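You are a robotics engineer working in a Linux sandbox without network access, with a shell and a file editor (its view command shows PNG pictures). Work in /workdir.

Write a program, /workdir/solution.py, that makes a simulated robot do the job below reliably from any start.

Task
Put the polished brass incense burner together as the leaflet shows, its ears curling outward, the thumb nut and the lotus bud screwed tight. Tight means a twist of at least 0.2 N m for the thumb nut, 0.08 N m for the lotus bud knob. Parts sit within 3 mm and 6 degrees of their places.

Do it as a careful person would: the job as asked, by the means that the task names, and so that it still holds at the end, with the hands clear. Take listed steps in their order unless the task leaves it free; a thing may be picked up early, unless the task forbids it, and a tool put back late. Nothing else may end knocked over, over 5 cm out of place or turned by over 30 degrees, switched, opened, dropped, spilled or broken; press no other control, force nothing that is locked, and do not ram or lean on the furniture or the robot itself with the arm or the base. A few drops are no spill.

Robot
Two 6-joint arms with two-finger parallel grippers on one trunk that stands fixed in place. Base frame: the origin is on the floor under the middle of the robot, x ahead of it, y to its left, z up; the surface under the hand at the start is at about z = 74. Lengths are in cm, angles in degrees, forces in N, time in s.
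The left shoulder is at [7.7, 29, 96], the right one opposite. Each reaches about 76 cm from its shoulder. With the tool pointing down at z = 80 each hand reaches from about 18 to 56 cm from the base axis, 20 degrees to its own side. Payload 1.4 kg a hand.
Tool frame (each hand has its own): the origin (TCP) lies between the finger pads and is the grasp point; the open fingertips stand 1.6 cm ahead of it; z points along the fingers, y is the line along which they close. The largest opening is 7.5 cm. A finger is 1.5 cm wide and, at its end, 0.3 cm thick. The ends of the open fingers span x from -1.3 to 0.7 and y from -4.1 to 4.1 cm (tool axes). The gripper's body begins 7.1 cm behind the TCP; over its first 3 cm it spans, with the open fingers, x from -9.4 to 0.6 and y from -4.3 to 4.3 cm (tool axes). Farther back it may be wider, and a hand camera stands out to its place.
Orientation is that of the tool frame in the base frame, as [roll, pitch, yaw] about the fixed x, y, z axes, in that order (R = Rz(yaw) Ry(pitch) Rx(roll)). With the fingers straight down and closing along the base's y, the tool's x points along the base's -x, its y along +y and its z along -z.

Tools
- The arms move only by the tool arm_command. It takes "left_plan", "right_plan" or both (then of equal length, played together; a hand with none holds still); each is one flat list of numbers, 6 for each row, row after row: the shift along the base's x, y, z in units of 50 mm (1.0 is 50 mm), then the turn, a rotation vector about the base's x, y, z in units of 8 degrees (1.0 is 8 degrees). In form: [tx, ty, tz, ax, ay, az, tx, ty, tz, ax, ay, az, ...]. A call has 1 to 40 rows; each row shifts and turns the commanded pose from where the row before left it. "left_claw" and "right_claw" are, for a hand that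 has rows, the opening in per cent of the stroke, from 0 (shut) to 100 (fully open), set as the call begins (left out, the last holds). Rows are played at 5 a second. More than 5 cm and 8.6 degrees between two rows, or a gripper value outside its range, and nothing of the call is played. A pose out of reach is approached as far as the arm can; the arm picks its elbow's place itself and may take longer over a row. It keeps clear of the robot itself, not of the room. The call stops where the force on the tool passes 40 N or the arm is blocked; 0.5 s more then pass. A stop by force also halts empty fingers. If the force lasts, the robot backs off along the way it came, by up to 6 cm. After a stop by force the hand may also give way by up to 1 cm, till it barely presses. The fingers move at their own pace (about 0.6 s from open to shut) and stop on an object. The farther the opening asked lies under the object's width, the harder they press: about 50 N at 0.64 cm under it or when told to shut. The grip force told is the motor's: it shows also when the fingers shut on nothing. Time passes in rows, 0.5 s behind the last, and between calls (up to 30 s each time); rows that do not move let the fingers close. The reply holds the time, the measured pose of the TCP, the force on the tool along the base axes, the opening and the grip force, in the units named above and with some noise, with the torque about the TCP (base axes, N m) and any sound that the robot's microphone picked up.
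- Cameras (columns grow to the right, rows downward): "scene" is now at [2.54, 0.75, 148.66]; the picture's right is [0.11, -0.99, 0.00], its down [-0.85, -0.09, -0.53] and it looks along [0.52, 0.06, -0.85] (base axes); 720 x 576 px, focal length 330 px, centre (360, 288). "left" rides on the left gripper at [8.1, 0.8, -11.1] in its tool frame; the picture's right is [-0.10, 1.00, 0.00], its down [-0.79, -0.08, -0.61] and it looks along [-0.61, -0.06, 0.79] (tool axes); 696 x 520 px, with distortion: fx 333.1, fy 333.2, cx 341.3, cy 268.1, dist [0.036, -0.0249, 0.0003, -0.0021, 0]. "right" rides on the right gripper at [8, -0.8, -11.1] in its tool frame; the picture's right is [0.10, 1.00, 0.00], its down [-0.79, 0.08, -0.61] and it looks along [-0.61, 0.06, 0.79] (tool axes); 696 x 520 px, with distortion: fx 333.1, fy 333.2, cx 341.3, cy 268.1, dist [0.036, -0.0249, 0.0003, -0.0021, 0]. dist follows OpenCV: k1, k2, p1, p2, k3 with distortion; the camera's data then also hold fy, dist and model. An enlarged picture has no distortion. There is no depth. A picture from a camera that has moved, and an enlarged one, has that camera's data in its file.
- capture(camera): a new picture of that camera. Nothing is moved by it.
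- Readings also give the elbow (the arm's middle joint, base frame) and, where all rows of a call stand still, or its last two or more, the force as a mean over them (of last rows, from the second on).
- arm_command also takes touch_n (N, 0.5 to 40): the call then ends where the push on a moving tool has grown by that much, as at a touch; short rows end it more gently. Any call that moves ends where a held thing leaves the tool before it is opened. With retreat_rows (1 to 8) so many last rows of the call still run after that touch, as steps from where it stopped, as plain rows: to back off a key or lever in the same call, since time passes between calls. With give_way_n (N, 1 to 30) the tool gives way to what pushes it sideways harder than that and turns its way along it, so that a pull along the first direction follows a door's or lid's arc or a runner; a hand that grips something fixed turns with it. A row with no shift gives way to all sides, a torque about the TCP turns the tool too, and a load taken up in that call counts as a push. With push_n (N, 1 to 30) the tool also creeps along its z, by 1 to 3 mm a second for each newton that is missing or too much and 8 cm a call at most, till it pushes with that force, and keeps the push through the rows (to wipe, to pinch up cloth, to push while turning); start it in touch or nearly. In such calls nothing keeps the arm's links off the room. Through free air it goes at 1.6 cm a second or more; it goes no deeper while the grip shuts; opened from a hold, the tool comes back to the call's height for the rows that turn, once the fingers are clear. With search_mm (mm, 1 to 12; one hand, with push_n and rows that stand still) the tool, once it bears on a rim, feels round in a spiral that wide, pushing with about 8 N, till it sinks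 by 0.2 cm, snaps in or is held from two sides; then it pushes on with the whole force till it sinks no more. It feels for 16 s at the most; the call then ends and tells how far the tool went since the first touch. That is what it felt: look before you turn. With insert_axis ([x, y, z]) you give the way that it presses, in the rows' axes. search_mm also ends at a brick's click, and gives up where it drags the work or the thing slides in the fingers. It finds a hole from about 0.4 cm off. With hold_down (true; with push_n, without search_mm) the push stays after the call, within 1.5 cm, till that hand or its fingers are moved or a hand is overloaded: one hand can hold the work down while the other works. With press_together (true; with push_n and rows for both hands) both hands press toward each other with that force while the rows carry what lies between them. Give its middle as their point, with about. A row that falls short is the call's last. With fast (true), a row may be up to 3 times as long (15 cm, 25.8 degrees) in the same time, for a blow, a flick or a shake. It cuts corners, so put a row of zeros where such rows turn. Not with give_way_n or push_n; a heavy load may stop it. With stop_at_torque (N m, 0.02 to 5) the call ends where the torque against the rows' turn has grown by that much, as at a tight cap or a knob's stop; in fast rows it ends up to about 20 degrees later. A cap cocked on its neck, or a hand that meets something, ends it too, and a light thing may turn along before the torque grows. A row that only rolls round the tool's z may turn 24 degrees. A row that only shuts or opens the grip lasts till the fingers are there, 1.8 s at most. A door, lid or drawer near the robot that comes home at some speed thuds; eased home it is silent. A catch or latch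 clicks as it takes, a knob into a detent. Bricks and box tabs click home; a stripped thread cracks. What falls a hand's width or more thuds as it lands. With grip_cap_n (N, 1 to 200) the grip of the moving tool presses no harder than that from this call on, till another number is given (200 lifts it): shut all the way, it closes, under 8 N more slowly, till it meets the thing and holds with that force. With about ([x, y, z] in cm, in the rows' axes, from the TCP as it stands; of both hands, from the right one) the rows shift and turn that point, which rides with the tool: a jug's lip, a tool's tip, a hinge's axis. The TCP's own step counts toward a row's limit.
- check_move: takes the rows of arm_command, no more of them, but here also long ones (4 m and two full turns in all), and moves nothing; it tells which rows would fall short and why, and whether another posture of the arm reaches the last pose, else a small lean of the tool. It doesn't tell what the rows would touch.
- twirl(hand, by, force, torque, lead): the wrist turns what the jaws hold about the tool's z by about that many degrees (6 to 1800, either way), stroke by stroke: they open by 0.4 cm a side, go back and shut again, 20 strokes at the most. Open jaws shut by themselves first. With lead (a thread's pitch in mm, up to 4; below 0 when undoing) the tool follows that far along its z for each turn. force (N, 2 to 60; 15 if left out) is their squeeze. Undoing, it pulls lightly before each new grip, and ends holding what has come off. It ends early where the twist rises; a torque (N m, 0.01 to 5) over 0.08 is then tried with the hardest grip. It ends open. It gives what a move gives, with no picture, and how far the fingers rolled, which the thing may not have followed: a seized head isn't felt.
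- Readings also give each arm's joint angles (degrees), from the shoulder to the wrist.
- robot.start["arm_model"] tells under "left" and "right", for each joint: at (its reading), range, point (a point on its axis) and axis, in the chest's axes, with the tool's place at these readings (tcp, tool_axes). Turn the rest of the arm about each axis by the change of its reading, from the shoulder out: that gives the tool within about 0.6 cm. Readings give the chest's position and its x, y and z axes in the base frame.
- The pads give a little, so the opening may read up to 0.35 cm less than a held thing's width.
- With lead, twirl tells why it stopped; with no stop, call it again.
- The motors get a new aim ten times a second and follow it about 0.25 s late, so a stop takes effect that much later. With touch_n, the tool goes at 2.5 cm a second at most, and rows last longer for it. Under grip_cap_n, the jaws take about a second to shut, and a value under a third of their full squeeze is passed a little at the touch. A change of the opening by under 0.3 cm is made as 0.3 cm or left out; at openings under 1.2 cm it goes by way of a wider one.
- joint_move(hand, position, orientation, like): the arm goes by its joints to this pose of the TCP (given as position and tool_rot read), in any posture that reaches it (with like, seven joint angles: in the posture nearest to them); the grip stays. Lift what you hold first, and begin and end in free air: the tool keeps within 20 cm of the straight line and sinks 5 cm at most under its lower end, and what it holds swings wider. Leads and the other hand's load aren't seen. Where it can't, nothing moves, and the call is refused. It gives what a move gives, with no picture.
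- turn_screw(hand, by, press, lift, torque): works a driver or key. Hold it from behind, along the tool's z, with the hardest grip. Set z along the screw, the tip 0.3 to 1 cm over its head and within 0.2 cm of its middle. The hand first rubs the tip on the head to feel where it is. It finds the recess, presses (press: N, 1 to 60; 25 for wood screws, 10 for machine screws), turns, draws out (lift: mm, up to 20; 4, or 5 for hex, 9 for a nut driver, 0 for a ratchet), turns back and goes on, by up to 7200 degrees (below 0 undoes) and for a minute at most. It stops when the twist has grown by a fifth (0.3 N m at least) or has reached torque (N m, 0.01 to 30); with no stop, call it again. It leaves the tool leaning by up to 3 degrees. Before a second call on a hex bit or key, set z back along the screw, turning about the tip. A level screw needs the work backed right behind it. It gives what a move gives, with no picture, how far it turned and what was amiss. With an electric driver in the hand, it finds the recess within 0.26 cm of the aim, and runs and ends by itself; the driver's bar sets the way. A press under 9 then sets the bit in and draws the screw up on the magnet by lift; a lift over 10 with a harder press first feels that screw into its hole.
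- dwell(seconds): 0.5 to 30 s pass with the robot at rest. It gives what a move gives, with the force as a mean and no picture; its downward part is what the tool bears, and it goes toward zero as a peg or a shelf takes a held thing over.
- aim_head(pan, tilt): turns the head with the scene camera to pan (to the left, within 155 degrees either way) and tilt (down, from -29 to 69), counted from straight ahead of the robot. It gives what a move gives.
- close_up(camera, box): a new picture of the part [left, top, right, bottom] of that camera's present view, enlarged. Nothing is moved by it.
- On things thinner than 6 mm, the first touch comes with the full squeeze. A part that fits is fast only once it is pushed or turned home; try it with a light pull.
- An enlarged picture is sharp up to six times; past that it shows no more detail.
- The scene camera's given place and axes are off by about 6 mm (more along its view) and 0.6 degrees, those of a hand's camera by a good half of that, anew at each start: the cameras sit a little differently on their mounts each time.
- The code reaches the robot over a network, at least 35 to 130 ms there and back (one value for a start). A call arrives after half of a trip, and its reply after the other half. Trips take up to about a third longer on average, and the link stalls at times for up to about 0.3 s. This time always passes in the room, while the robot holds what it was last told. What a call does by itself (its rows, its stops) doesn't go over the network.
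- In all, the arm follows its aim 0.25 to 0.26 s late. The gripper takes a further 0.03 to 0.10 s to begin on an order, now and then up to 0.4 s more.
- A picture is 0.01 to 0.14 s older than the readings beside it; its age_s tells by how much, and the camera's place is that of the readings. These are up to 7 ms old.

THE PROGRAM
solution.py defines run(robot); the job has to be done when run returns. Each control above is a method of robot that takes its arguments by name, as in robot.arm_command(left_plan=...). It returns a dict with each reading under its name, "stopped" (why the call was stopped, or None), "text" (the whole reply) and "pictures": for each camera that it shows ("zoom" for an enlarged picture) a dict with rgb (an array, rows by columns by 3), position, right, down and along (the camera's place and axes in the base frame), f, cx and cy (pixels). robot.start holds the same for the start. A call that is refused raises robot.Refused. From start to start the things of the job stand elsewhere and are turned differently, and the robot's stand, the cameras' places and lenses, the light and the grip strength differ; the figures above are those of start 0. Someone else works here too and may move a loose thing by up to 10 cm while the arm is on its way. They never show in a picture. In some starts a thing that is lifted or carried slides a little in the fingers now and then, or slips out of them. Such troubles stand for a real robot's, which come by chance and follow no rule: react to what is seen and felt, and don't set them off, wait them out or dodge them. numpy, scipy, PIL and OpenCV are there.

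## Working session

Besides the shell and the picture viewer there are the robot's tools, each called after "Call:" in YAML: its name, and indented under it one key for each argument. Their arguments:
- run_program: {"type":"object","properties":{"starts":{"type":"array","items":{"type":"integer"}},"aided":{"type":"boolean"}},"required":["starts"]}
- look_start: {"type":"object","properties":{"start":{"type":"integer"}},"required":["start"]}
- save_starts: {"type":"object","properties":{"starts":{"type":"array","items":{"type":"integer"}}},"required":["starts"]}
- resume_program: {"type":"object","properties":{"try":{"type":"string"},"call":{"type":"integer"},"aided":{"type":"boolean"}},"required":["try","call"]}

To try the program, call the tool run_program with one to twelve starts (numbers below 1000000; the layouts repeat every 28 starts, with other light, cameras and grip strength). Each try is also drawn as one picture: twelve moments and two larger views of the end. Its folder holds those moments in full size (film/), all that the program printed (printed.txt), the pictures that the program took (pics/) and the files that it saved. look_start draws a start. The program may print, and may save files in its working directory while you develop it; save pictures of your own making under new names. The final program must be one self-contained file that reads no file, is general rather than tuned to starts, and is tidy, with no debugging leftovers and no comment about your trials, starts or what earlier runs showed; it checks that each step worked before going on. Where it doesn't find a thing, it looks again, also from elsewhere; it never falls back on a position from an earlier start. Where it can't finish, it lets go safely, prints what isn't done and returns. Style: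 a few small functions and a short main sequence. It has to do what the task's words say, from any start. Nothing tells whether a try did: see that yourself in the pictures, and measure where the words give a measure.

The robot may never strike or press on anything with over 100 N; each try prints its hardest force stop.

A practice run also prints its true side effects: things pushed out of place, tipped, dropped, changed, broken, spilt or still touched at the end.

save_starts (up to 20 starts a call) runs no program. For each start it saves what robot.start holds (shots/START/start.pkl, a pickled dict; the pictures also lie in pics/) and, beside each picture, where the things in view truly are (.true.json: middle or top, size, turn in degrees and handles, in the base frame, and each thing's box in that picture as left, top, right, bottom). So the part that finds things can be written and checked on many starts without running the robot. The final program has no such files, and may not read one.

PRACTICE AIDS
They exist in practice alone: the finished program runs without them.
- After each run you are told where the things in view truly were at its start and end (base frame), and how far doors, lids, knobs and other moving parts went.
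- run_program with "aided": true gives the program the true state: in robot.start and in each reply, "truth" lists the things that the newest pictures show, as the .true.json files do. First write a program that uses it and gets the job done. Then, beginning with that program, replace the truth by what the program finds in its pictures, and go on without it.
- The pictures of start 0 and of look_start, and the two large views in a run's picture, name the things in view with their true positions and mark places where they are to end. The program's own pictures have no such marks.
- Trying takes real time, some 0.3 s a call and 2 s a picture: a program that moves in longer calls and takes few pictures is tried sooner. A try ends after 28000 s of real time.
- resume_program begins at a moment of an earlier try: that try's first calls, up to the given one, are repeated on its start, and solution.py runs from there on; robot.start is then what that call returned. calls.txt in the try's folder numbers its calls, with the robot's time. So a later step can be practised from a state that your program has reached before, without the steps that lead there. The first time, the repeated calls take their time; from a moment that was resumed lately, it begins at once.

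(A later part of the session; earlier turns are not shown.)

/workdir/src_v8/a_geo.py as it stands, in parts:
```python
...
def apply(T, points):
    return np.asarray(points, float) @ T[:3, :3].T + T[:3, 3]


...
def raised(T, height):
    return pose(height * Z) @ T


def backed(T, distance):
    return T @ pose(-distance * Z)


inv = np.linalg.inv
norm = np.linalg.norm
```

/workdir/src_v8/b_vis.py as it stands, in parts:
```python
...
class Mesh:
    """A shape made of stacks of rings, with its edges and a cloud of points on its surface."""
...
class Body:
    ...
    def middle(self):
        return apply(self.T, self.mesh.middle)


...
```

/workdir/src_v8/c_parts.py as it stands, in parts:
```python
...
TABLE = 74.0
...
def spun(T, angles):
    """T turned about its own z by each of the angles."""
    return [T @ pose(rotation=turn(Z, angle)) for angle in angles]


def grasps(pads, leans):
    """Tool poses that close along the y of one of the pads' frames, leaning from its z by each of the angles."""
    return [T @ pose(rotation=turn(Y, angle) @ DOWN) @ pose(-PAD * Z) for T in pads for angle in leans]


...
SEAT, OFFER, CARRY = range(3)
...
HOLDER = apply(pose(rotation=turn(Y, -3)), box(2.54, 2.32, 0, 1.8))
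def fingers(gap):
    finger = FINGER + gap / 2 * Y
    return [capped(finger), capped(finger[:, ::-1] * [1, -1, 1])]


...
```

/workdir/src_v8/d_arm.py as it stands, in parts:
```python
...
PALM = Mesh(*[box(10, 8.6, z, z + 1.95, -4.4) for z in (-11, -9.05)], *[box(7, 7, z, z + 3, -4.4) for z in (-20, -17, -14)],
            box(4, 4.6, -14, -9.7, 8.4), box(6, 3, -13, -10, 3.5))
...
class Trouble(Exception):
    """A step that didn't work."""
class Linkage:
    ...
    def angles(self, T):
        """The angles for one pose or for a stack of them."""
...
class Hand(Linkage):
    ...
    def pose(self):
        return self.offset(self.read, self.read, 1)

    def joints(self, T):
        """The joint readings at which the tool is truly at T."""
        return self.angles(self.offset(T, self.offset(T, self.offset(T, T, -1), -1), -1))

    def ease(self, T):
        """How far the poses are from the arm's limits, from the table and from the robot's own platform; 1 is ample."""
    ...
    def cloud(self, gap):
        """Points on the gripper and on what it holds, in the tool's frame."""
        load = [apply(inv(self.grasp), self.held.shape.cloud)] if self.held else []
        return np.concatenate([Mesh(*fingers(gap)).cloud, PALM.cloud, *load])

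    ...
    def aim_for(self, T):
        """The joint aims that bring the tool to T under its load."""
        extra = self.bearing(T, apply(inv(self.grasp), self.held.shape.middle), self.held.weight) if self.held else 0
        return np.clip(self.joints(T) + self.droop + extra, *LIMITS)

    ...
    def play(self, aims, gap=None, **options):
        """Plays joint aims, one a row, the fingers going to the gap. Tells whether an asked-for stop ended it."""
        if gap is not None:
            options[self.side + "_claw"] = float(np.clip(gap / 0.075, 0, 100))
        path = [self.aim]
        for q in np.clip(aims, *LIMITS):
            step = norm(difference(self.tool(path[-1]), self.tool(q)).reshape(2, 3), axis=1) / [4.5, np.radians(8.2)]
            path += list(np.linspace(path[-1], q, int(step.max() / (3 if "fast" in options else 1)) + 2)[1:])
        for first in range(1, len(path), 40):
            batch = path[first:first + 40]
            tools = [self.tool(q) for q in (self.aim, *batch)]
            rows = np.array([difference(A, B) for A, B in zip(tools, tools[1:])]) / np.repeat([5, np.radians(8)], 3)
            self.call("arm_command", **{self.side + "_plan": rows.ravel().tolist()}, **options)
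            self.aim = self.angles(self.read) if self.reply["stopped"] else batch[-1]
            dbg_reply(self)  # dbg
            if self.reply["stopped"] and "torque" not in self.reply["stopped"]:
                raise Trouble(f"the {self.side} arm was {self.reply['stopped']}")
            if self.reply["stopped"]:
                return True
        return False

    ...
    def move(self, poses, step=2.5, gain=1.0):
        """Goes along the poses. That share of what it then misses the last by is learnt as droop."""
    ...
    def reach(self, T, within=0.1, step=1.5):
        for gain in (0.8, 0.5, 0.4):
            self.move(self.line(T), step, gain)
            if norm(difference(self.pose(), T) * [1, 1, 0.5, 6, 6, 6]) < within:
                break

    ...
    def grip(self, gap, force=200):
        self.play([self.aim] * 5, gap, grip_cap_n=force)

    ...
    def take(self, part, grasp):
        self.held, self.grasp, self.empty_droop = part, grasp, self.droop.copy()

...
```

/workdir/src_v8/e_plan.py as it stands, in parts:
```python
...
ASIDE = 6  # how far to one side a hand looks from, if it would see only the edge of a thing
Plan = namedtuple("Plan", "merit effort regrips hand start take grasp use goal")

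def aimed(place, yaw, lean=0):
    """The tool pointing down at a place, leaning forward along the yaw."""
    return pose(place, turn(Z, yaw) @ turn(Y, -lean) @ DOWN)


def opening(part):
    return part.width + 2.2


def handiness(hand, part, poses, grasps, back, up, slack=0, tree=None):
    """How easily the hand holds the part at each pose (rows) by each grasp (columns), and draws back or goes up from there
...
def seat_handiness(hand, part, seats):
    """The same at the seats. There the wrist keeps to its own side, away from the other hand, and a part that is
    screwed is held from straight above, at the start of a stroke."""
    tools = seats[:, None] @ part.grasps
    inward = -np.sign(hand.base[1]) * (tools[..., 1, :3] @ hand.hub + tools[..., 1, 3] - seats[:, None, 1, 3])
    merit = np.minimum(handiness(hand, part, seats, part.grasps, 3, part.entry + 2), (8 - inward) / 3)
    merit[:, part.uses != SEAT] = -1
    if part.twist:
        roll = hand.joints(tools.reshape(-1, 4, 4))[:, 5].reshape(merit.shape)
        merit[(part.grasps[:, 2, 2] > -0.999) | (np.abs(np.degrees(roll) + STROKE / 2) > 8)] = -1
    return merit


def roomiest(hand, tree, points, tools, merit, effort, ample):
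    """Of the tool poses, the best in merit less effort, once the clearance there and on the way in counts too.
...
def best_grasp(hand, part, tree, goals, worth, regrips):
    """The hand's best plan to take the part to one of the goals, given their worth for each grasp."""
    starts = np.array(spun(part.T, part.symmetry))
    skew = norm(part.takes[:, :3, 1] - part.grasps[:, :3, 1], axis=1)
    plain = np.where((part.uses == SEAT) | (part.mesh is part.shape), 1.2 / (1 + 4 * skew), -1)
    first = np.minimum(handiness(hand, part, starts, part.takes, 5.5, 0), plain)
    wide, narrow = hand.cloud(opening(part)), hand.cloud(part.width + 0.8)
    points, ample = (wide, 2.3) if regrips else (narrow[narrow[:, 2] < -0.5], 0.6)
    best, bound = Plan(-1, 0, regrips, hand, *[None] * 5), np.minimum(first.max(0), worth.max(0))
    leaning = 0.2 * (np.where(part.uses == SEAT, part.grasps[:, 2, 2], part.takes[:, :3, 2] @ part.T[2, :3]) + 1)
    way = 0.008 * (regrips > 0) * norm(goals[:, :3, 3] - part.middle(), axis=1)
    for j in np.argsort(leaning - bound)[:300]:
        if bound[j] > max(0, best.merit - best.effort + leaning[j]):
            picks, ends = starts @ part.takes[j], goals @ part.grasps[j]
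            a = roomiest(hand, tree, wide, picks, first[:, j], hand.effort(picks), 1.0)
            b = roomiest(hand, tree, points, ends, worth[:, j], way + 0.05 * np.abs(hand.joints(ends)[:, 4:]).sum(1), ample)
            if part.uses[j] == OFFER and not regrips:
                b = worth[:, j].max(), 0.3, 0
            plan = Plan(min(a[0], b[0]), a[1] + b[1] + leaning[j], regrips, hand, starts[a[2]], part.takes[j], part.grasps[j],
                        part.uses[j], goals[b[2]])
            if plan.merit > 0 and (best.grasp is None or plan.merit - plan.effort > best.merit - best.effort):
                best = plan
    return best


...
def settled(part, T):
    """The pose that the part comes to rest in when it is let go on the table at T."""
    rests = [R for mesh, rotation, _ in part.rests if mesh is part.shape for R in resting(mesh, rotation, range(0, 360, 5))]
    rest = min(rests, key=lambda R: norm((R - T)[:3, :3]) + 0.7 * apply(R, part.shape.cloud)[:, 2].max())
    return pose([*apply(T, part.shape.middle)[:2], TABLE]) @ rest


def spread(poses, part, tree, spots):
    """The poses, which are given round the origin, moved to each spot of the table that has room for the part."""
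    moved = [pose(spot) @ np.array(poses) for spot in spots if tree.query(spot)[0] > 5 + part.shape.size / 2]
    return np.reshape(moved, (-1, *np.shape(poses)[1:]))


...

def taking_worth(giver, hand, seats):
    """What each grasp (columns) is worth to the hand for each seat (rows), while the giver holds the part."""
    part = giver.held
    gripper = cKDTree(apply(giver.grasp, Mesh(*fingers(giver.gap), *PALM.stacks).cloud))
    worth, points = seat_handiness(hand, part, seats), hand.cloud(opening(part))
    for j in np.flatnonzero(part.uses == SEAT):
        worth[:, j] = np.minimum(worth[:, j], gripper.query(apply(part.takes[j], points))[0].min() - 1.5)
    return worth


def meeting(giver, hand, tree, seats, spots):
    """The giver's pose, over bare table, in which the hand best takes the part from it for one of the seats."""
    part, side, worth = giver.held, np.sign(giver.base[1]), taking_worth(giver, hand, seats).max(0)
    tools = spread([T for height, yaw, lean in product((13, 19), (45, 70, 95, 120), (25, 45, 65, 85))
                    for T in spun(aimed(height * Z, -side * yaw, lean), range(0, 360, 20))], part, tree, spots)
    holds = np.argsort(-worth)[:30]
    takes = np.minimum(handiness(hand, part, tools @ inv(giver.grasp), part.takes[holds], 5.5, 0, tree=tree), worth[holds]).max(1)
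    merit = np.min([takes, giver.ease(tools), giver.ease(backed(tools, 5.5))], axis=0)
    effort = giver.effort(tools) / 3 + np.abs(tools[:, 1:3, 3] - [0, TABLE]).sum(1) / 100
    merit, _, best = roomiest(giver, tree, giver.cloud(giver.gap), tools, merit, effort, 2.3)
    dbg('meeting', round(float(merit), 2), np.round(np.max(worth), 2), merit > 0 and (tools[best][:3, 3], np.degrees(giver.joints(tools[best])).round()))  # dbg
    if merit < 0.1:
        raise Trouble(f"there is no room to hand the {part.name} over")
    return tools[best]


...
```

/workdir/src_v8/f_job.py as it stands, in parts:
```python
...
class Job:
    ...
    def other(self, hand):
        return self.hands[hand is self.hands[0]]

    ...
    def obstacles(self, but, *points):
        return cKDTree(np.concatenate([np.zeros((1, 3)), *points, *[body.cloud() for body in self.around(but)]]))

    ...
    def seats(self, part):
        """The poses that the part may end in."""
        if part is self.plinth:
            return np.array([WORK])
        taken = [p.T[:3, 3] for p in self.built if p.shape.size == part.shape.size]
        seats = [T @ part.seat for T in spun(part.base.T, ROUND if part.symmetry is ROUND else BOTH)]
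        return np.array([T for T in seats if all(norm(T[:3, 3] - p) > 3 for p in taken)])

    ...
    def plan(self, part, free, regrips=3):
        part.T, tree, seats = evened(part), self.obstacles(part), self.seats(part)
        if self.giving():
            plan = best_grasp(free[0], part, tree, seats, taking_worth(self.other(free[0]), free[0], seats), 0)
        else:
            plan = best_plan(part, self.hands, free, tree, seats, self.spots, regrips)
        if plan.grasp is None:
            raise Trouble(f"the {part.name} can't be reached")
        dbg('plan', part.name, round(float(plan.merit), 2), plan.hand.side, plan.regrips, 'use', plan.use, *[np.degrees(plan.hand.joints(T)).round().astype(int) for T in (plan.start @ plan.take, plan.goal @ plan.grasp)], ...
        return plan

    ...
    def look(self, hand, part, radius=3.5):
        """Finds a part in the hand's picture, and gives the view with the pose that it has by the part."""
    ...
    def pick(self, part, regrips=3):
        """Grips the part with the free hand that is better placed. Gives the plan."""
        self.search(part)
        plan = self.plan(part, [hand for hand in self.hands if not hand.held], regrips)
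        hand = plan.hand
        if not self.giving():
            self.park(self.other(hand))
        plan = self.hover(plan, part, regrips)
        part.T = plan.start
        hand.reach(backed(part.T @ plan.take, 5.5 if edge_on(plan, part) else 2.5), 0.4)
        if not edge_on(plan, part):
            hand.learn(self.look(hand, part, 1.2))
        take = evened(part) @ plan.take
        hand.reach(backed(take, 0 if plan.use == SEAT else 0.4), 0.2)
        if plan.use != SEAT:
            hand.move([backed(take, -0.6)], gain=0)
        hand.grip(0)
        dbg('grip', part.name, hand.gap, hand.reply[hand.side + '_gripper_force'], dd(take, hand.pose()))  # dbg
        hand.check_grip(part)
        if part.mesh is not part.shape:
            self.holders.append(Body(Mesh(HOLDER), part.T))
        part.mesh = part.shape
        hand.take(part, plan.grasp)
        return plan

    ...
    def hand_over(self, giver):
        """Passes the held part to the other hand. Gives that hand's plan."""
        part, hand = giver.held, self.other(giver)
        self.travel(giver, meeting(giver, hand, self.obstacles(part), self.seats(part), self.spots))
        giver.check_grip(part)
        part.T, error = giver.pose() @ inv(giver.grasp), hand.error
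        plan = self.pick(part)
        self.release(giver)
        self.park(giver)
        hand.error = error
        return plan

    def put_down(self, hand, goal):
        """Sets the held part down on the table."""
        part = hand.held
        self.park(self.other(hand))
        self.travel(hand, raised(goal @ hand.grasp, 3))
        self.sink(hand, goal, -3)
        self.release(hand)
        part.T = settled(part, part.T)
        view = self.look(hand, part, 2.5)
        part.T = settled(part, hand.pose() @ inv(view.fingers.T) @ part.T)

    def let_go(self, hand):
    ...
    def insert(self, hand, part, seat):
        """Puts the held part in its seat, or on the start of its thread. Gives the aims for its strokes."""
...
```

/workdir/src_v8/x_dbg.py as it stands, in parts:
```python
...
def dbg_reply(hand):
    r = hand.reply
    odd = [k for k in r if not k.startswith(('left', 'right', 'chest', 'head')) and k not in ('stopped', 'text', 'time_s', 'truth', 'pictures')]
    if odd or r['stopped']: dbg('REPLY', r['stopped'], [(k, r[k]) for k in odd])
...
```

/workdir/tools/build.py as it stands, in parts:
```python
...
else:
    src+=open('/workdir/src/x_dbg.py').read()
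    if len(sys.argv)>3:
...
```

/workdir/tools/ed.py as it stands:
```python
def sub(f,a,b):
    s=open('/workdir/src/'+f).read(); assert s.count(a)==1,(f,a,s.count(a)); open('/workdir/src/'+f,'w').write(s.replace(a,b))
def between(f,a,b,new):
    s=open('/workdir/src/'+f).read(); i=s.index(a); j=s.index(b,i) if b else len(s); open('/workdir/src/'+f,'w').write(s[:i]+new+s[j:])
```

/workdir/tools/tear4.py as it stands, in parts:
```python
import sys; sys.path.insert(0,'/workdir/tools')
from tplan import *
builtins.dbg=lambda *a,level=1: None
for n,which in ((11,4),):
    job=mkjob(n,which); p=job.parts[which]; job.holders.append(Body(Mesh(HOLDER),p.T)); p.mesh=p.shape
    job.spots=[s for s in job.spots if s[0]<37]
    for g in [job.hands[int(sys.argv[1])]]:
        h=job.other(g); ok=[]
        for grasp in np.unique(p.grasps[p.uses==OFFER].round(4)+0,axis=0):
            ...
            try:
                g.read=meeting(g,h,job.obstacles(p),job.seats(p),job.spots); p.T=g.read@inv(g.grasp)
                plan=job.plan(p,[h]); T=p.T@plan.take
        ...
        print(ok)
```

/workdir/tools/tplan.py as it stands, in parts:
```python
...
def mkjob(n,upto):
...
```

```bash
cd /workdir; grep -v -E '^ +\. (find|plans|   guesses)' runs/043_start16/log.txt | grep -v sink | cut -c1-170 | awk '/^\[511/{f=1} f' | head -120
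```

```text
[511 1236s] FETCHED 1 0
      . travel left [53.48 -2.86 86.85] [-34.  51.  50.  51.  17.  97.] [2.5, 2.5, 2.5, 2.5, 2.5, 2.5]
      . travel left [26. 44. 98.] [33. 12. 78. 95. -1.  1.] [2.2, 1.7, 1.5, 1.8, 2.2, 2.1]
[522 1263s] burner [ 0.03 -0.06  0.    0.    0.   -0.31]
[522 1268s] survey 53 [('second', [57.0, -5.0, 75.0, -0.04]), ('lid', [42.0, -1.0, 77.0, 1.0]), ('lotus ', [43.0, -12.0, 76.0, 1.0])]
[522 1268s] CHECKPOINT at522 call 522
[522 1283s] plan second ear 0.01 right 0 use 1 [28 64 41 55  8 19] [ 41 111   0 192 -15 172] [27. -3. 83.] [0. 0. 1.]
      . travel right [51.7  -4.11 81.  ] [29. 54. 50. 57.  9. 20.] [2.5, 2.5, 2.5, 2.5, 2.5, 2.5]
[525 1300s] look second ear 0.8 jump [-1.86 -0.91 -0.09 -1.78  3.33  1.63] part [56.82 -4.73 74.82] [0.99 0.13 0.01] -1.0 
[525 1325s] plan second ear 0.01 right 0 use 1 [28 66 38 53  9 20] [ 41 108   0 190 -16 172] [27. -3. 83.] [0. 0. 1.]
[527 1339s] look second ear 0.78 jump [ 0.01  0.01  0.04 -0.57  0.65  0.47] part [56.82 -4.74 74.82] [0.99 0.13 0.  ] -1.0 
[532 1354s] grip second ear 0.0 36.4 [ 1.19  0.91  0.97  1.63 -2.52  0.35]
[533 1355s] no grip 0.0 36.3 [-3.4, -0.8, 5.7]
[533 1355s] TROUBLE the second ear is not in the fingers
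      . travel right [ 26. -44.  98.] [-37.   7.  82.  92.  -1.  -6.] [0.7, 0.7, 0.7, 0.7, 0.7, 0.7]
[542 1371s] burner [-0.04  0.06  0.   -0.    0.    0.37]
[542 1379s] survey 54 [('second', [59.0, -5.0, 75.0, -0.04]), ('lid', [44.0, -1.0, 77.0, 1.0]), ('lotus ', [45.0, -12.0, 76.0, 1.0])]
[542 1379s] CHECKPOINT at542 call 542
[542 1403s] plan second ear 0.07 right 0 use 1 [27 70 31 56  9 21] [ 41 108   0 190 -16 172] [27. -3. 83.] [0. 0. 1.]
      . travel right [53.42 -4.51 81.  ] [28. 59. 41. 56. 10. 22.] [2.5, 2.5, 2.5, 2.5, 2.5, 2.5]
[545 1420s] look second ear 0.81 jump [-0.09  0.06  0.06 -0.47  0.26  0.07] part [58.52 -5.25 74.79] [0.99 0.11 0.  ] -1.0 
[545 1447s] plan second ear 0.07 right 0 use 1 [27 69 32 54  9 21] [ 41 108   0 189 -16 171] [27. -3. 83.] [0. 0. 1.]
[547 1460s] look second ear 0.79 jump [ 0.04 -0.14 -0.07  0.46 -0.21 -0.03] part [58.52 -5.25 74.79] [0.99 0.11 0.  ] -1.0 
[552 1472s] grip second ear 0.77 52.4 [ 0.4   0.22 -0.14  0.45 -0.21  0.22]
[553 1475s] lift 0.77 [ 0.05  0.11  0.14  0.04 -0.08  0.1 ]
[553 1481s] meeting 1.2 1.2 (array([31., 10., 87.]), array([ 47.,  36.,  72.,  55., -43., -85.]))
      . travel right [31. 10. 87.] [ 47.  36.  72.  55. -43. -85.] [2.0, 2.0, 2.0, 2.0, 1.9, 1.9]
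[554 1491s] plan second ear 1.2 left 0 use 0 [-10   5 116  53  51  72] [-38  10 119  15  32 -71] [27. -3. 83.] [0. 0. 1.]
      . travel left [29.01 20.14 91.39] [  1.   6. 107.  75.  52.  89.] [2.5, 2.5, 2.5, 2.5, 2.5, 2.5]
[557 1501s] look second ear 0.31 jump [-0.03 -0.99 -0.14  1.4  -1.41 -1.02] part [29.86 12.93 86.66] [-0.72  0.64  0.28] -0.933 
[557 1501s] TROUBLE the second ear is not where it was
[560 1510s] lift 0.77 [ 0.18  0.12 -1.12  0.94 -0.27  0.06]
      . travel left [26. 44. 98.] [33. 12. 78. 95. -1.  1.] [2.5, 2.5, 2.5, 2.5, 2.5, 2.5]
      . travel right [27.59  7.6  78.54] [ 54.  49.  63.  70. -26. -95.] [2.5, 2.5, 2.5, 2.5, 2.5, 2.5]
[570 1540s] look second ear 0.83 jump [ 0.35 -0.26 -0.12  0.64  1.26 -0.92] part [26.11 10.32 74.2 ] [-0.86  0.5  -0.02] -1.0 
      . travel left [ 16.  56. 102.] [ 68.  21.  57. 107.  -1.  -3.] [2.5, 2.5, 2.5, 2.5, 2.5, 2.5]
      . travel right [ 16. -56. 102.] [-71.  16.  61. 103.  -1.  -2.] [2.5, 2.5, 2.5, 2.5, 2.5, 2.5]
[579 1555s] burner [0.02 0.01 0.   0.   0.   0.01]
[579 1563s] survey 52 [('second', [26.0, 11.0, 75.0, -0.2]), ('lid', [45.0, -0.0, 77.0, 1.0]), ('lotus ', [46.0, -12.0, 76.0, 1.0])]
[579 1563s] CHECKPOINT at579 call 579
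[579 1564s] plan second ear 0.67 right 0 use 1 [ 48  47  80  42 -17  80] [ 42 116   0 182 -17  -9] [27. -3. 83.] [0. 0. 1.]
      . travel left [26. 44. 98.] [33. 12. 78. 95. -1.  1.] [2.5, 2.5, 2.5, 2.5, 2.5, 2.5]
      . travel right [28.04  7.01 81.1 ] [ 45.  39.  81.  50. -17.  78.] [1.1, 1.8, 1.8, 1.8, 1.8, 1.8]
[583 1579s] look second ear 0.79 jump [ 0.68  0.21  0.78  0.02  0.55 -1.14] part [26.39 11.34 74.71] [-0.83  0.54 -0.12] -0.975 
[583 1580s] plan second ear 0.7 right 0 use 1 [ 47  50  77  46 -21  78] [ 43 117   0 180 -17  -8] [27. -3. 83.] [0. 0. 1.]
[585 1584s] look second ear 0.82 jump [ 0.01 -0.21  0.34  0.14 -1.42 -0.77] part [26.38 11.34 74.76] [-0.84  0.54 -0.11] -0.976 
[588 1589s] grip second ear 0.79 53.1 [ 0.11  0.23  0.26  0.68  0.18 -0.43]
[589 1593s] lift 0.79 [ 0.04 -0.21  0.31 -0.18 -0.02 -0.02]
[589 1599s] meeting 1.2 1.2 (array([36., 10., 87.]), array([ 35.,  58.,  48.,  70., -46.,  76.]))
      . travel right [36. 10. 87.] [ 35.  58.  48.  70. -46.  76.] [2.5, 2.5, 2.5, 2.5, 2.5, 2.5]
[590 1606s] plan second ear 1.2 left 0 use 0 [-16  15  97  63  36  69] [-34  21 108  26  48 -60] [27. -3. 83.] [0. 0. 1.]
      . travel left [34.05 19.17 92.58] [-9. 13. 90. 78. 37. 77.] [2.5, 2.5, 2.5, 2.5, 2.5, 2.5]
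[593 1615s] look second ear 0.74 jump [ 0.52 -0.3   1.17  2.59  2.31  4.47] part [34.86 13.04 86.75] [-0.72  0.63  0.29] -0.927 
[593 1615s] plan second ear 1.2 left 0 use 0 [-14  15 101  61  39  76] [-32  24 108  25  53 -54] [27. -3. 83.] [0. 0. 1.]
[595 1620s] look second ear 0.86 jump [ 0.08 -0.43 -0.31 -0.58  1.58  1.34] part [34.88 13.07 86.76] [-0.72  0.64  0.29] -0.928 
[597 1625s] grip second ear 2.21 53.1 [ 0.    0.04 -0.04  0.01 -0.22 -0.22]
      . travel right [ 26. -44.  98.] [-36.   7.  85.  90.  -1.  -7.] [2.5, 2.5, 2.5, 2.5, 2.5, 2.5]
[601 1639s] FETCHED 2 2
      . travel left [48.74  3.31 88.16] [-15.  55.  52.  54.  51. -50.] [2.5, 2.5, 2.5, 2.5, 2.5, 2.5]
[603 1646s] REPLY None [('heard', 'thud')]
      . travel left [26. 44. 98.] [33. 12. 78. 95. -1.  1.] [1.9, 1.2, 1.0, 1.2, 1.9, 1.9]
[612 1661s] burner [-0.02 -0.01  0.   -0.   -0.   -0.14]
[612 1664s] survey 55 [('second', [56.0, -1.0, 75.0, 0.03]), ('lid', [45.0, -0.0, 77.0, 1.0]), ('lotus ', [46.0, -12.0, 76.0, 1.0])]
[612 1664s] CHECKPOINT at612 call 612
[612 1678s] plan second ear 0.21 right 1 use 2 [ 21  70  37  55 -36 -58] [  4  30 121  -8 -11 -12] [ 50. -26.  74.] [-0.9  0.5  0. ]
      . travel right [54.47 -7.08 80.06] [ 17.  62.  42.  60. -37. -62.] [2.0, 2.0, 2.0, 2.0, 2.0, 2.0]
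[615 1694s] look second ear 0.86 jump [-0.76  0.27 -1.    1.52 -0.95 -0.59] part [56.37 -0.94 74.58] [-0.81 -0.59 -0.  ] 1.0 
[615 1709s] plan second ear 0.13 right 1 use 2 [ 21  74  26  64 -35 -59] [  3  28 118  -2 -10 -13] [ 50. -26.  74.] [-0.9  0.5  0. ]
[617 1720s] look second ear 0.87 jump [ 0.17 -0.24  0.11 -0.3   0.07 -0.21] part [56.38 -0.94 74.57] [-0.81 -0.59 -0.  ] 1.0 
[620 1728s] grip second ear 2.09 52.6 [ 0.2   0.48  0.16  0.37 -0.65  0.04]
[621 1732s] lift 2.09 [-0.09 -0.29  0.38 -0.05 -0.25 -0.1 ]
      . travel right [ 42.9  -24.61  78.47] [  4.  23. 118.   4. -10. -13.] [1.6, 2.0, 2.0, 2.0, 2.0, 2.0]
[630 1761s] look second ear 0.85 jump [ 0.53 -0.01  0.79 -0.75  1.55  5.26] part [ 47.08 -24.76  74.27] [-0.87  0.5  -0.  ] 1.0 
[630 1762s] plan second ear 0.7 right 0 use 1 [ 4 52 65 54  8 37] [  75   57  147  -92   48 -165] [27. -3. 83.] [0. 0. 1.]
      . travel right [ 48.41 -24.91  80.83] [ 5. 45. 65. 62.  8. 38.] [0.5, 1.1, 1.9, 2.5, 2.5, 2.5]
[633 1769s] look second ear 0.9 jump [ 0.11 -0.34  0.6   0.83  0.95  0.11] part [ 46.74 -25.31  74.25] [-0.82  0.57 -0.01] 1.0 
[633 1770s] plan second ear 0.7 right 0 use 1 [ 5 52 67 52  9 38] [  76   61  146  -96   49 -166] [27. -3. 83.] [0. 0. 1.]
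[635 1774s] look second ear 0.87 jump [ 0.13 -0.12 -0.14  0.21 -0.54  0.28] part [ 46.74 -25.31  74.25] [-0.82  0.57 -0.  ] 1.0 
[640 1786s] grip second ear 0.77 53.2 [ 0.47  0.04  0.05  0.34 -0.41  0.2 ]
[641 1790s] lift 0.77 [ 0.06 -0.16  0.27 -0.28  0.12 -0.06]
[641 1798s] meeting 0.87 1.2 (array([36., 10., 87.]), array([ 33.,  64.,  48.,  65., -64.,  75.]))
      . travel right [36. 10. 87.] [ 33.  64.  48.  65. -64.  75.] [0.7, 2.5, 2.5, 2.5, 2.5, 2.5]
[642 1814s] plan second ear 0.85 left 0 use 0 [-69  25 104  44 -74  -6] [-56  -1 128  12  20  96] [27. -3. 83.] [0. 0. 1.]
      . travel left [25.92  8.23 92.68] [-79.  30.  93.  82. -73. -39.] [0.6, 2.1, 2.2, 2.5, 2.5, 2.5]
[644 1820s] held up [-27.74  11.7   16.71 -17.87 -17.56 -14.25] [-78.92  29.23  93.22  81.74 -72.93 -38.98] [2.1, -1.5, 0.7] [ 32.93  16.73 102.09]
[644 1820s] TROUBLE the left arm is held up on its way
[647 1825s] lift 0.77 [-0.11 -0.04 -0.83  0.63 -0.02 -0.47]
      . travel left [26. 44. 98.] [33. 12. 78. 95. -1.  1.] [2.1, 2.1, 2.1, 2.1, 2.1, 2.1]
[648 1831s] held up [ 10.96 -12.21  11.5   -6.35  13.77  -5.67] [33.36 11.22 78.36 95.09 -1.32  1.01] [-2.1, -1.9, 0.2] [30.96 45.5  97.72]
[648 1831s] TROUBLE the left arm is held up on its way
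[651 1837s] lift 0.77 [-0.08 -0.22 -0.49  0.44  0.07 -0.31]
      . travel right [ 48.02 -26.79  78.47] [ 3. 47. 69. 62. 13. 72.] [0.8, 2.5, 2.5, 2.5, 2.5, 2.5]
[660 1873s] look second ear 0.93 jump [ 0.04 -0.37  0.01  0.38 -0.35  0.39] part [ 46.19 -24.91  74.27] [-0.34  0.94 -0.  ] 1.0 
      . travel left [ 16.  56. 102.] [ 68.  21.  57. 107.  -1.  -3.] [2.5, 2.5, 2.5, 2.5, 2.5, 2.5]
[661 1875s] held up [ 4.41 -2.04 -6.67  0.12  3.27 -8.35] [ 68.06  20.23  57.43 101.    -1.32  -2.28] [-3.2, -6.6, -3.8] [17.75 57.74 98.42]
[661 1875s] TROUBLE the left arm is held up on its way
      . travel left [26. 44. 98.] [33. 12. 78. 95. -1.  1.] [2.5, 2.5, 2.5, 2.5, 2.5, 2.5]
[664 1884s] held up [ 6.28 -5.64 -3.45 -0.44  1.98 -5.9 ] [33.36 11.22 78.36 95.09 -1.32  1.01] [-0.1, 0.4, -0.3] [27.36 42.58 94.95]
[664 1884s] TROUBLE the left arm is held up on its way
      . travel right [ 26. -44.  98.] [-34.   8.  82.  92.   1.  -5.] [2.5, 2.5, 2.5, 2.5, 2.5, 2.5]
[673 1898s] burner [-0.01  0.01  0.    0.    0.    0.19]
[673 1901s] survey 52 [('second', [45.0, -24.0, 75.0, 0.05]), ('lid', [45.0, -0.0, 77.0, 1.0]), ('lotus ', [46.0, -12.0, 76.0, 1.0])]
[673 1901s] CHECKPOINT at673 call 673
[673 1902s] plan second ear 0.7 right 0 use 1 [ 0 53 65 64  1 68] [  75   80  136 -124   50  179] [27. -3. 83.] [0. 0. 1.]
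      . travel right [ 47.43 -25.48  81.31] [ 0. 48. 61. 73.  1. 68.] [2.5, 2.5, 2.5, 2.5, 2.5, 2.5]
[676 1910s] look second ear 0.92 jump [-0.65  0.88  0.52 -0.36  0.11  2.21] part [ 45.33 -23.7   74.67] [-0.37  0.93  0.01] 1.0 
[676 1911s] plan second ear 0.7 right 0 use 1 [-1 55 63 64  1 68] [  74   79  133 -121   51  179] [27. -3. 83.] [0. 0. 1.]
[678 1914s] look second ear 0.86 jump [ 0.02 -0.16  0.12  1.9   0.57 -0.19] part [ 45.35 -23.68  74.8 ] [-0.37  0.93  0.03] 0.999 
[681 1920s] grip second ear 0.79 53.3 [ 0.25  0.01 -0.    0.42 -0.74 -0.15]
[682 1923s] lift 0.79 [-0.12 -0.19 -0.27  0.13 -0.24  0.16]
[682 1930s] meeting 1.18 1.2 (array([ 36., -25.,  87.]), array([-27.,  32., 115.,  45., -62.,  79.]))
      . travel right [ 36. -25.  87.] [-27.  32. 115.  45. -62.  79.] [2.4, 2.5, 2.5, 2.5, 2.5, 2.5]
[683 1940s] plan second ear 1.18 left 0 use 0 [-71  51  47  38 -27  38] [-67   0 129   8  -4  88] [27. -3. 83.] [0. 0. 1.]
      . travel left [ 31.24 -17.94  94.85] [-74.  39.  59.  39. -29.  36.] [2.5, 2.5, 2.5, 2.5, 2.5, 2.5]
[685 1949s] held up [  0.53 -14.53  19.01 -17.48  16.13  -6.87] [-73.6   38.19  59.83  38.75 -29.22  36.36] [2.5, 9.3, 1.5] [ 34.25 -18.17  93.37]
[685 1949s] TROUBLE the left arm is held up on its way
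```

```bash
cd /workdir; cp -r src src_v8; cat > /tmp/e1.py <<'EOF'
import sys; sys.path.insert(0,'/workdir/tools')
from ed import *
sub('d_arm.py','''            self.aim = self.angles(self.read) if self.reply["stopped"] else batch[-1]
            dbg_reply(self)  # dbg
''','''            self.aim = self.angles(self.read) if self.reply["stopped"] else batch[-1]
            dbg_reply(self)  # dbg
            if any("out of reach" in key for key in self.reply):
                self.aim = self.aim_for(self.pose())
                raise Trouble(f"the {self.side} arm falls short of where it should go")
''')
sub('x_dbg.py',"if not k.startswith(('left', 'right', 'chest', 'head')) and","if 'reach' in k or not k.startswith(('left', 'right', 'chest', 'head')) and")
sub('e_plan.py','''def opening(part):
    return part.width + 2.2
''','''def opening(part, use=SEAT):
    """How wide the fingers come down round the part."""
    return part.width + {SEAT: 2.2, OFFER: 0.5, CARRY: 1.6}[use]


def outward(hand, poses, grasps):
    """How far the wrist is to its own side of the part, at each pose (rows) and by each grasp (columns)."""
    return np.sign(hand.base[1]) * poses[:, 1, :3] @ (grasps[:, :3, :3] @ hand.hub + grasps[:, :3, 3]).T
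''')
sub('e_plan.py','''    tools = seats[:, None] @ part.grasps
    inward = -np.sign(hand.base[1]) * (tools[..., 1, :3] @ hand.hub + tools[..., 1, 3] - seats[:, None, 1, 3])
    merit = np.minimum(handiness(hand, part, seats, part.grasps, 3, part.entry + 2), (8 - inward) / 3)
''','''    merit = np.minimum(handiness(hand, part, seats, part.grasps, 3, part.entry + 2), (outward(hand, seats, part.grasps) + 8) / 3)
''')
sub('e_plan.py','''hand.joints(tools.reshape(-1, 4, 4))[:, 5].reshape(merit.shape)''','''hand.joints(seats[:, None] @ part.grasps)[..., 5]''')
sub('e_plan.py','''    wide, narrow = hand.cloud(opening(part)), hand.cloud(part.width + 0.8)
    points, ample = (wide, 2.3) if regrips else (narrow[narrow[:, 2] < -0.5], 0.6)
''','''    wide, narrow = {use: hand.cloud(opening(part, use)) for use in set(part.uses)}, hand.cloud(part.width + 0.8)
    points, ample = (wide[SEAT], 2.3) if regrips else (narrow[narrow[:, 2] < -0.5], 0.6)
''')
sub('e_plan.py','roomiest(hand, tree, wide, picks,','roomiest(hand, tree, wide[part.uses[j]], picks,')
between('e_plan.py','def taking_worth','    merit = np.min([takes','''def taking_worth(giver, hand, seats):
    """What each grasp (columns) is worth to the hand for each seat (rows), while the giver holds the part.
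    The hand has to keep clear of the giver, and its camera has to see the part's face."""
    part = giver.held
    gripper = cKDTree(apply(giver.grasp, Mesh(*fingers(giver.gap), *PALM.stacks).cloud))
    worth, points = seat_handiness(hand, part, seats), hand.cloud(opening(part))
    for j in np.flatnonzero(part.uses == SEAT):
        worth[:, j] = np.minimum(worth[:, j], gripper.query(apply(part.takes[j], points))[0].min() - 1.5)
    return np.minimum(worth, 0.2 + np.abs((backed(part.takes, 5.5) @ hand.mount)[:, 1, 3]) / 7)


def facing_worth(hand, poses, takes):
    """Above 0 where the hand comes from its own side to take the part, so that the two arms stay apart."""
    return outward(hand, poses, takes) / 6


def meeting(giver, hand, tree, seats):
    """The giver's pose in which the hand best takes the part from it for one of the seats."""
    part, side, worth = giver.held, np.sign(giver.base[1]), taking_worth(giver, hand, seats).max(0)
    tools = spread([T for height, yaw, lean in product((13, 19), (45, 70, 95, 120), (25, 45, 65, 85))
                    for T in spun(aimed(height * Z, -side * yaw, lean), range(0, 360, 20))], part, tree, MEETINGS)
    holds, poses = np.argsort(-worth)[:30], tools @ inv(giver.grasp)
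    takes = np.minimum(handiness(hand, part, poses, part.takes[holds], 5.5, 0, tree=tree), facing_worth(hand, poses, part.takes[holds]))
    takes = np.minimum(takes, worth[holds]).max(1)
''')
sub('e_plan.py','''Plan = namedtuple''','''MEETINGS = [(x, y, TABLE) for x in (32, 37, 42, 47) for y in (-5, 0, 5, 10, 15)]  # where a part may pass from hand to hand
Plan = namedtuple''')
sub('f_job.py','meeting(giver, hand, self.obstacles(part), self.seats(part), self.spots)','meeting(giver, hand, self.obstacles(part), self.seats(part))')
sub('f_job.py','''            plan = best_grasp(free[0], part, tree, seats, taking_worth(self.other(free[0]), free[0], seats), 0)
''','''            worth = np.minimum(taking_worth(self.other(free[0]), free[0], seats), facing_worth(free[0], part.T[None], part.takes))
            plan = best_grasp(free[0], part, tree, seats, worth, 0)
''')
sub('f_job.py','''        hand.reach(backed(take, 0 if plan.use == SEAT else 0.4), 0.2)
        if plan.use != SEAT:
            hand.move([backed(take, -0.6)], gain=0)
''','''        if plan.use == SEAT:
            hand.reach(take, 0.2)
        else:
            hand.grip(opening(part, plan.use))
            hand.reach(backed(take, 2.5), 0.15)
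            hand.move([take, raised(take, -0.6)], 1, gain=0)
''')
sub('f_job.py','''        part.T = settled(part, part.T)
        view = self.look(hand, part, 2.5)
''','''        part.T = settled(part, part.T)
        self.spots = [spot for spot in self.spots if norm(spot - part.middle()) > 8]
        view = self.look(hand, part, 2.5)
''')
EOF
python3 /tmp/e1.py; sed -i 's/job.seats(p),job.spots)/job.seats(p))/' tools/tear4.py tools/tear2.py; cat tools/dv.py | head -20; cat tools/build.py
```

```text
import json,pickle,glob,os,sys,time
from PIL import Image
for _f in sorted(glob.glob('/workdir/src/[a-w]_*.py')):
    exec(compile(open(_f).read(),_f,'exec'))
np.set_printoptions(suppress=True,linewidth=200,precision=2)
def readpose(r,s): return pose(r[s+'_position'],Rot.from_euler('xyz',r[s+'_tool_rot'],degrees=True).as_matrix())
def dd(A,B):
    d=difference(A,B); return np.r_[d[:3],np.degrees(d[3:])]
def load(path):
    path=path.replace('.png',''); p=json.load(open(path+'.json')); p['rgb']=np.array(Image.open(path+'.png').convert('RGB'))
    v=View(p); v.name=path; return v
def draw(view,bodies,blockers=(),sc=1,flip=False):
    im=cv2.resize(view.rgb.astype(np.uint8),None,fx=sc,fy=sc,interpolation=cv2.INTER_CUBIC)
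    for b in bodies:
        P,D=visible(view,b,[*bodies,*blockers],500)[:2]
        if len(P)<1: continue
        uv,n,o,s=nearest_edges(view,b,P,D,2.5)
        for p,oo,ss in zip(uv,o,s):
            cv2.circle(im,tuple(np.round(((p+.5)*sc-.5)*16).astype(int)),14,(0,255,255) if abs(oo)<1.5 and ss>.3 else (255,0,255),-1,cv2.LINE_AA,4)
    return np.ascontiguousarray(im[::-1,::-1]) if flip else im
"""build.py final | dev MAIN.py [checkpoint.pkl]"""
import sys,glob,base64
src=''.join(open(f).read() for f in sorted(glob.glob('/workdir/src/[a-w]_*.py')))
if sys.argv[1]=='final':
    src=''.join(l for l in src.splitlines(True) if not l.rstrip().endswith('# dbg'))
else:
    src+=open('/workdir/src/x_dbg.py').read()
    if len(sys.argv)>3:
        import pickle; print('resume at call',pickle.load(open(sys.argv[3],'rb'))['call'])
        src+=f"import base64\nSTATE=_pickle.loads(base64.b64decode({base64.b64encode(open(sys.argv[3],'rb').read())!r}))\n"
    else: src+='STATE=None\n'
    src+=open(sys.argv[2]).read()
compile(src,'solution.py','exec'); open('/workdir/solution.py','w').write(src)
```

```bash
cd /workdir; export OMP_NUM_THREADS=1; sed -i "s/    job.spots=\[s for s in job.spots if s\[0\]<37\]//" tools/tear4.py; (timeout 550 python3 tools/tear4.py 0 > /tmp/t0.txt 2>&1 &) ; timeout 550 python3 tools/tear4.py 1 > /tmp/t1.txt 2>&1; sleep 5; cat /tmp/t0.txt /tmp/t1.txt | cut -c1-600
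```

```text
left z [-0.8  0.   0.6] x [-0.6  0.  -0.8] 0.51 [37.  5. 87.] 24
left z [0.9 0.  0.4] x [-0.4  0.   0.9] 0.47 [47. 15. 87.] 41
left z [0.  0.9 0.4] x [ 0.  -0.4  0.9] there is no room to hand the first ear over
left z [0.  1.  0.2] x [ 0.  -0.2  1. ] 0.17 [37. 10. 93.] 26
left z [0. 1. 0.] x [0. 0. 1.] there is no room to hand the first ear over
left z [ 0.  -1.  -0.2] x [ 0.   0.2 -1. ] 0.54 [42.  0. 87.] 26
left z [ 0.   1.  -0.2] x [0.  0.2 1. ] 0.56 [47. 10. 93.] 31
[(0.7, 0), (1.2, 15), (1.2, 0), (1.2, 0), (0.9, 0), (1.2, 0), (1.0, 0), (1.2, 0), (1.2, 0), (1.2, 0), (1.2, 0), (1.2, 0), (1.2, 0), (1.2, 0), (0.6, 5), (1.2, 0), (1.2, 0), (1.1, 0), (1.2, 0), (1.2, 5), (1.2, 0), (0.9, 5), (1.2, 0), (0.9, 10)]
right z [-0.8  0.   0.6] x [-0.6  0.  -0.8] 0.51 [42.  0. 87.] 24
[(1.1, 0), (0.7, 0), (1.1, 0), (1.1, 0), (0.7, 0), (0.9, 0), (0.9, 0), (0.9, 0), (0.9, 0), (1.1, 0), (0.9, 0), (1.1, 0), (1.1, 0), (1.1, 0), (1.1, 0), (1.1, 15), (0.9, 5), (1.1, 0), (0.9, 0), (1.1, 0), (1.1, 0), (0.9, 0), (0.9, 0), (0.9, 0), (1.1, 0), (1.1, 0), (1.1, 0), (1.1, 5), (1.1, 0), (1.1, 5)]
```

```bash
cd /workdir; export OMP_NUM_THREADS=1; cat > /tmp/t6.py <<'EOF'
import sys; sys.path.insert(0,'/workdir/tools')
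from tplan import *
builtins.dbg=lambda *a,level=1: None
job=mkjob(11,4); p=job.parts[4]; job.holders.append(Body(Mesh(HOLDER),p.T)); p.mesh=p.shape
g=job.hands[0]; h=job.other(g); seats=job.seats(p); tree=job.obstacles(p)
G=np.unique(p.grasps[p.uses==OFFER].round(4)+0,axis=0)
print('hub',h.hub)
S=np.flatnonzero(p.uses==SEAT)
print('seat', seat_handiness(h,p,seats).max(0)[S].round(1))
for grasp in G[(G[:,1,2]>0.99)]:
    g.take(p,grasp); g.gap=.8; worth=taking_worth(g,h,seats).max(0); print(grasp[:3,2].round(1),grasp[:3,0].round(1),worth[S].round(1))
    side=1
    tools = spread([T for height, yaw, lean in product((13, 19), (20,45, 70, 95, 120,145), (5,25, 45, 65, 85,105)) for T in spun(aimed(height * Z, -side * yaw, lean), range(0, 360, 20))], p, tree, MEETINGS)
    holds, poses = np.argsort(-worth)[:30], tools @ inv(g.grasp)
    a=handiness(h, p, poses, p.takes[holds], 5.5, 0, tree=tree); b=facing_worth(h, poses, p.takes[holds])
    for nm,t in (('all',np.minimum(np.minimum(a,b),worth[holds])),('noface',np.minimum(a,worth[holds])),('noworth',np.minimum(a,b))):
        m=np.min([t.max(1),g.ease(tools),g.ease(backed(tools,5.5))],axis=0); i=m.argmax(); j=t[i].argmax()
        print(nm,m.max().round(2),tools[i][:3,3],tools[i][:3,2],np.degrees(g.joints(tools[i])).round(),holds[j],b[i,j].round(1),np.degrees(h.joints(poses[i]@p.takes[holds[j]])).round())
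EOF
python3 /tmp/t6.py
```

```text
hub [ -4.4   -0.   -16.63]
seat [-0.1 -0.4 -0.1  0.2  0.6  0.9  1.2  1.2  1.1  0.6  0.1 -0.4 -0.2 -0.3 -0.4 -0.5 -0.7 -0.9 -1.3 -0.1 -0.5 -0.8 -1.2 -1.5 -1.6 -1.7 -1.9 -2.  -2.2 -2.5 -2.8 -3.1 -3.6 -4.  -4.1 -4.2 -4.4 -3.8]
[0. 1. 0.] [ 0.  0. -1.] [-1.3 -1.4 -1.2 -0.9 -0.2  0.6  1.   1.   1.   0.6  0.1 -0.4 -0.2 -0.3 -0.4 -0.5 -0.7 -0.9 -1.3 -0.1 -0.5 -0.8 -1.2 -1.5 -1.6 -1.7 -1.9 -2.  -2.2 -2.5 -2.8 -3.1 -3.6 -4.  -4.1 -4.2 -4.4 -3.8]
all 0.98 [32. 10. 87.] [ 0.14 -0.4  -0.91] [-27.  10. 108.  43.  17. -19.] 8 2.9 [ 29.  55.  62.  69. -60.  88.]
noface 0.98 [32. 10. 87.] [ 0.14 -0.4  -0.91] [-27.  10. 108.  43.  17. -19.] 8 2.9 [ 29.  55.  62.  69. -60.  88.]
noworth 1.2 [32. 10. 87.] [ 0.4  -0.14 -0.91] [-37.   4. 114.  38.  -7. -35.] 4 2.4 [ 33.  52.  54.  72. -44.  75.]
[0. 1. 0.] [0. 0. 1.] [-1.3 -1.2 -0.7  0.1  0.6  0.9  1.2  1.2  1.1  0.6  0.1 -0.4 -0.2 -0.3 -0.4 -0.5 -0.7 -0.9 -1.3 -0.1 -0.5 -0.8 -1.2 -1.5 -1.6 -1.7 -1.9 -2.  -2.2 -2.5 -2.8 -3.1 -3.6 -4.  -4.1 -4.2 -4.4 -3.8]
all 0.23 [37. 10. 93.] [-0.01 -0.09 -1.  ] [-24.  23.  75.  80.   5. -69.] 5 0.2 [  78.   38.   90.   36.   69. -112.]
noface 0.55 [37. 10. 93.] [-0.01 -0.09 -1.  ] [-24.  23.  75.  80.   5. -69.] 4 0.2 [  78.   37.   87.   44.   64. -109.]
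noworth 1.2 [32. 10. 87.] [ 0.08 -0.03 -1.  ] [-36.  21.  90.  64.  -1. -16.] 418 1.8 [ 47.  29.  94.  28. -24.  83.]
```

```bash
cd /workdir; export OMP_NUM_THREADS=1; cat > /tmp/e1.py <<'EOF'
import sys; sys.path.insert(0,'/workdir/tools')
from ed import *
sub('e_plan.py','''    if merit < 0.1:
        raise Trouble(f"there is no room to hand the {part.name} over")
''','''    if merit < 0.2:
        part.uses[norm(part.grasps - giver.grasp, axis=(1, 2)) < 0.5] = CARRY
        raise Trouble(f"there is no room to hand the {part.name} over as it is held")
''')
sub('e_plan.py','''    """The giver's pose in which the hand best takes the part from it for one of the seats."""''','''    """The giver's pose in which the hand best takes the part from it for one of the seats.
    If there is none, grasps like the giver's are no longer offered."""''')
EOF
python3 /tmp/e1.py; (timeout 560 python3 tools/tear2.py 3 12 > /tmp/t0.txt 2>&1 &) ; timeout 560 python3 tools/tear2.py 4 12 > /tmp/t1.txt 2>&1; sleep 20; cat /tmp/t0.txt /tmp/t1.txt | sed -E 's/\(array\(\[([^]]*)\]\), array\(\[[^]]*\]\)\)/\1/' | cut -c1-260
```

```text
9 4 rest 27 [ 47. -19.  76.]: right 0 0.7 use 1 tilt 6 | 1.13 1.13 37.,  5., 93. -> 0 0.86 [-14.  20.  81.  70.  54.  78.] 3s
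6 4 rest 2 [ 52. -19.  75.]: right 0 0.7 use 1 tilt 26 | 1.11 1.11 42.,  0., 87. -> 0 1.11 [-19.  24.  95.  42.  56.  79.] 4s
9 4 rest 86 [ 51. -16.  78.]: right 0 0.7 use 1 tilt 25 | 1.12 1.13 47.,  5., 87. -> 0 1.12 [-12.  34. 128. -56.  52. -21.] 2s
3 4 rest 1 [ 55. -11.  75.]: right 1 0.7 use 2 tilt 13 | right 0 0.7 use 1 tilt 13 | 0.55 1.14 47., 15., 87. -> 0 0.55 [-28.   8. 143. -39. -20.  26.] 21s
10 5 rest 108 [54. -3. 77.]: left 0 1.2 use 0 tilt 31 | 1s
5 5 rest 3 [ 55. -22.  77.]: right 1 0.7 use 2 tilt 6 | left 0 0.7 use 1 tilt 13 | 1.2 1.2 37.,  5., 87. -> 0 1.2 [ 44.   8. 110.  17. -18. -19.] 23s
4 4 rest 82 [52. -9. 78.]: left 0 0.7 use 1 tilt 46 | 1.2 1.2 37.,  5., 87. -> 0 1.2 [ 31.  17. 100.  30. -48. -42.] 3s
2 4 rest 2 [ 54. -15.  75.]: right 0 0.07 use 1 tilt 13 | 0.9 0.9 37.,  5., 87. -> 0 0.86 [-17.  17.  96.  53.  51.  38.] 23s
11 5 rest 108 [ 52. -16.  77.]: right 1 0.35 use 2 tilt 18 | right 0 0.7 use 1 tilt 13 | 0.9 0.91 47.,  0., 87. -> 0 0.86 [-38.  12. 113.  -0.   5.  21.] 27s
4 4 rest 3 [ 53. -15.  77.]: right 0 0.7 use 1 tilt 19 | 0.52 0.52 37.,  5., 87. -> 0 0.51 [-33.  -8. 130.  19.  -3. -72.] 3s
3 5 rest 54 [57.  2. 76.]: right 1 0.7 use 2 tilt 50 | right 0 0.7 use 1 tilt 39 | 1.05 1.14 37., 10., 87. -> 0 1.05 [-13.  -6. 126.  35.  39.  92.] 19s
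4 4 rest 1 [ 50. -15.  75.]: right 0 0.7 use 1 tilt 13 | 1.12 1.13 37.,  5., 93. -> 0 0.86 [-14.  20.  81.  70.  54.  78.] 3s
8 5 rest 128 [ 54. -26.  78.]: right 1 0.7 use 1 tilt 38 | left 0 0.7 use 1 tilt 13 | 0.51 1.2 47., 15., 93. -> 0 0.51 [ 59.  38. 107. -50.  47. 109.] 28s
0 5 rest 4 [55. -8. 76.]: left 1 0.7 use 2 tilt 36 | right 0 0.7 use 1 tilt 26 | 1.12 1.12 37.,  5., 93. -> 0 0.9 [-14.  23.  79.  72.  53.  70.] 16s
8 5 rest 3 [ 49. -24.  77.]: right 1 0.7 use 2 tilt 6 | left 0 0.7 use 1 tilt 13 | 1.2 1.2 42.,  0., 87. -> 0 1.2 [ 31.   8. 112.  14. -29. -27.] 19s
7 5 rest 2 [ 51. -16.  75.]: right 1 0.7 use 2 tilt 13 | left 0 0.7 use 1 tilt 13 | 1.2 1.2 37.,  5., 87. -> 0 1.19 [ 20.  45.  84.  41. -61.  99.] 15s
2 5 rest 3 [ 55. -21.  77.]: right 1 0.39 use 2 tilt 28 | left 0 0.7 use 1 tilt 13 | 1.2 1.2 37.,  5., 87. -> 0 1.2 [ 44.   8. 110.  17. -18. -19.] 21s
4 4 rest 3 [ 49. -16.  77.]: right 0 0.7 use 1 tilt 19 | 0.52 0.52 37.,  5., 87. -> 0 0.51 [-33.  -8. 130.  19.  -3. -72.] 1s
8 4 rest 2 [ 47. -15.  75.]: left 0 0.39 use 1 tilt 39 | 1.2 1.2 42.,  0., 87. -> 0 0.94 [ 11.  53.  69.  63. -62.  91.] 16s
11 5 rest 93 [ 54. -17.  78.]: right 0 0.28 use 1 tilt 57 | 0.52 0.52 42.,  0., 87. -> 0 0.51 [-36.   6. 124.   1.  -6. -58.] 20s
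7 5 rest 122 [ 47. -12.  78.]: left 0 0.39 use 1 tilt 45 | 0.95 1.2 47., 10., 93. -> 0 0.95 [ 26.  45.  47.  63. -34. 105.] 15s
1 5 rest 2 [ 54. -19.  75.]: right 1 0.69 use 2 tilt 13 | left 0 0.7 use 1 tilt 13 | 0.51 1.2 47., 15., 93. -> 0 0.51 [ 59.  38. 107. -50.  47. 109.] 28s
4 4 rest 3 [ 54. -12.  77.]: right 1 0.7 use 2 tilt 10 | right 0 0.7 use 1 tilt 0 | 0.7 1.13 47., 10., 93. -> 0 0.7 [-38.   1. 140. -38. -24.  37.] 27s
9 5 rest 68 [ 50. -11.  77.]: right 0 0.7 use 1 tilt 3 | 1.12 1.13 47.,  5., 87. -> 0 1.12 [-8. 42. 75. 61. 65. 66.] 2s
```

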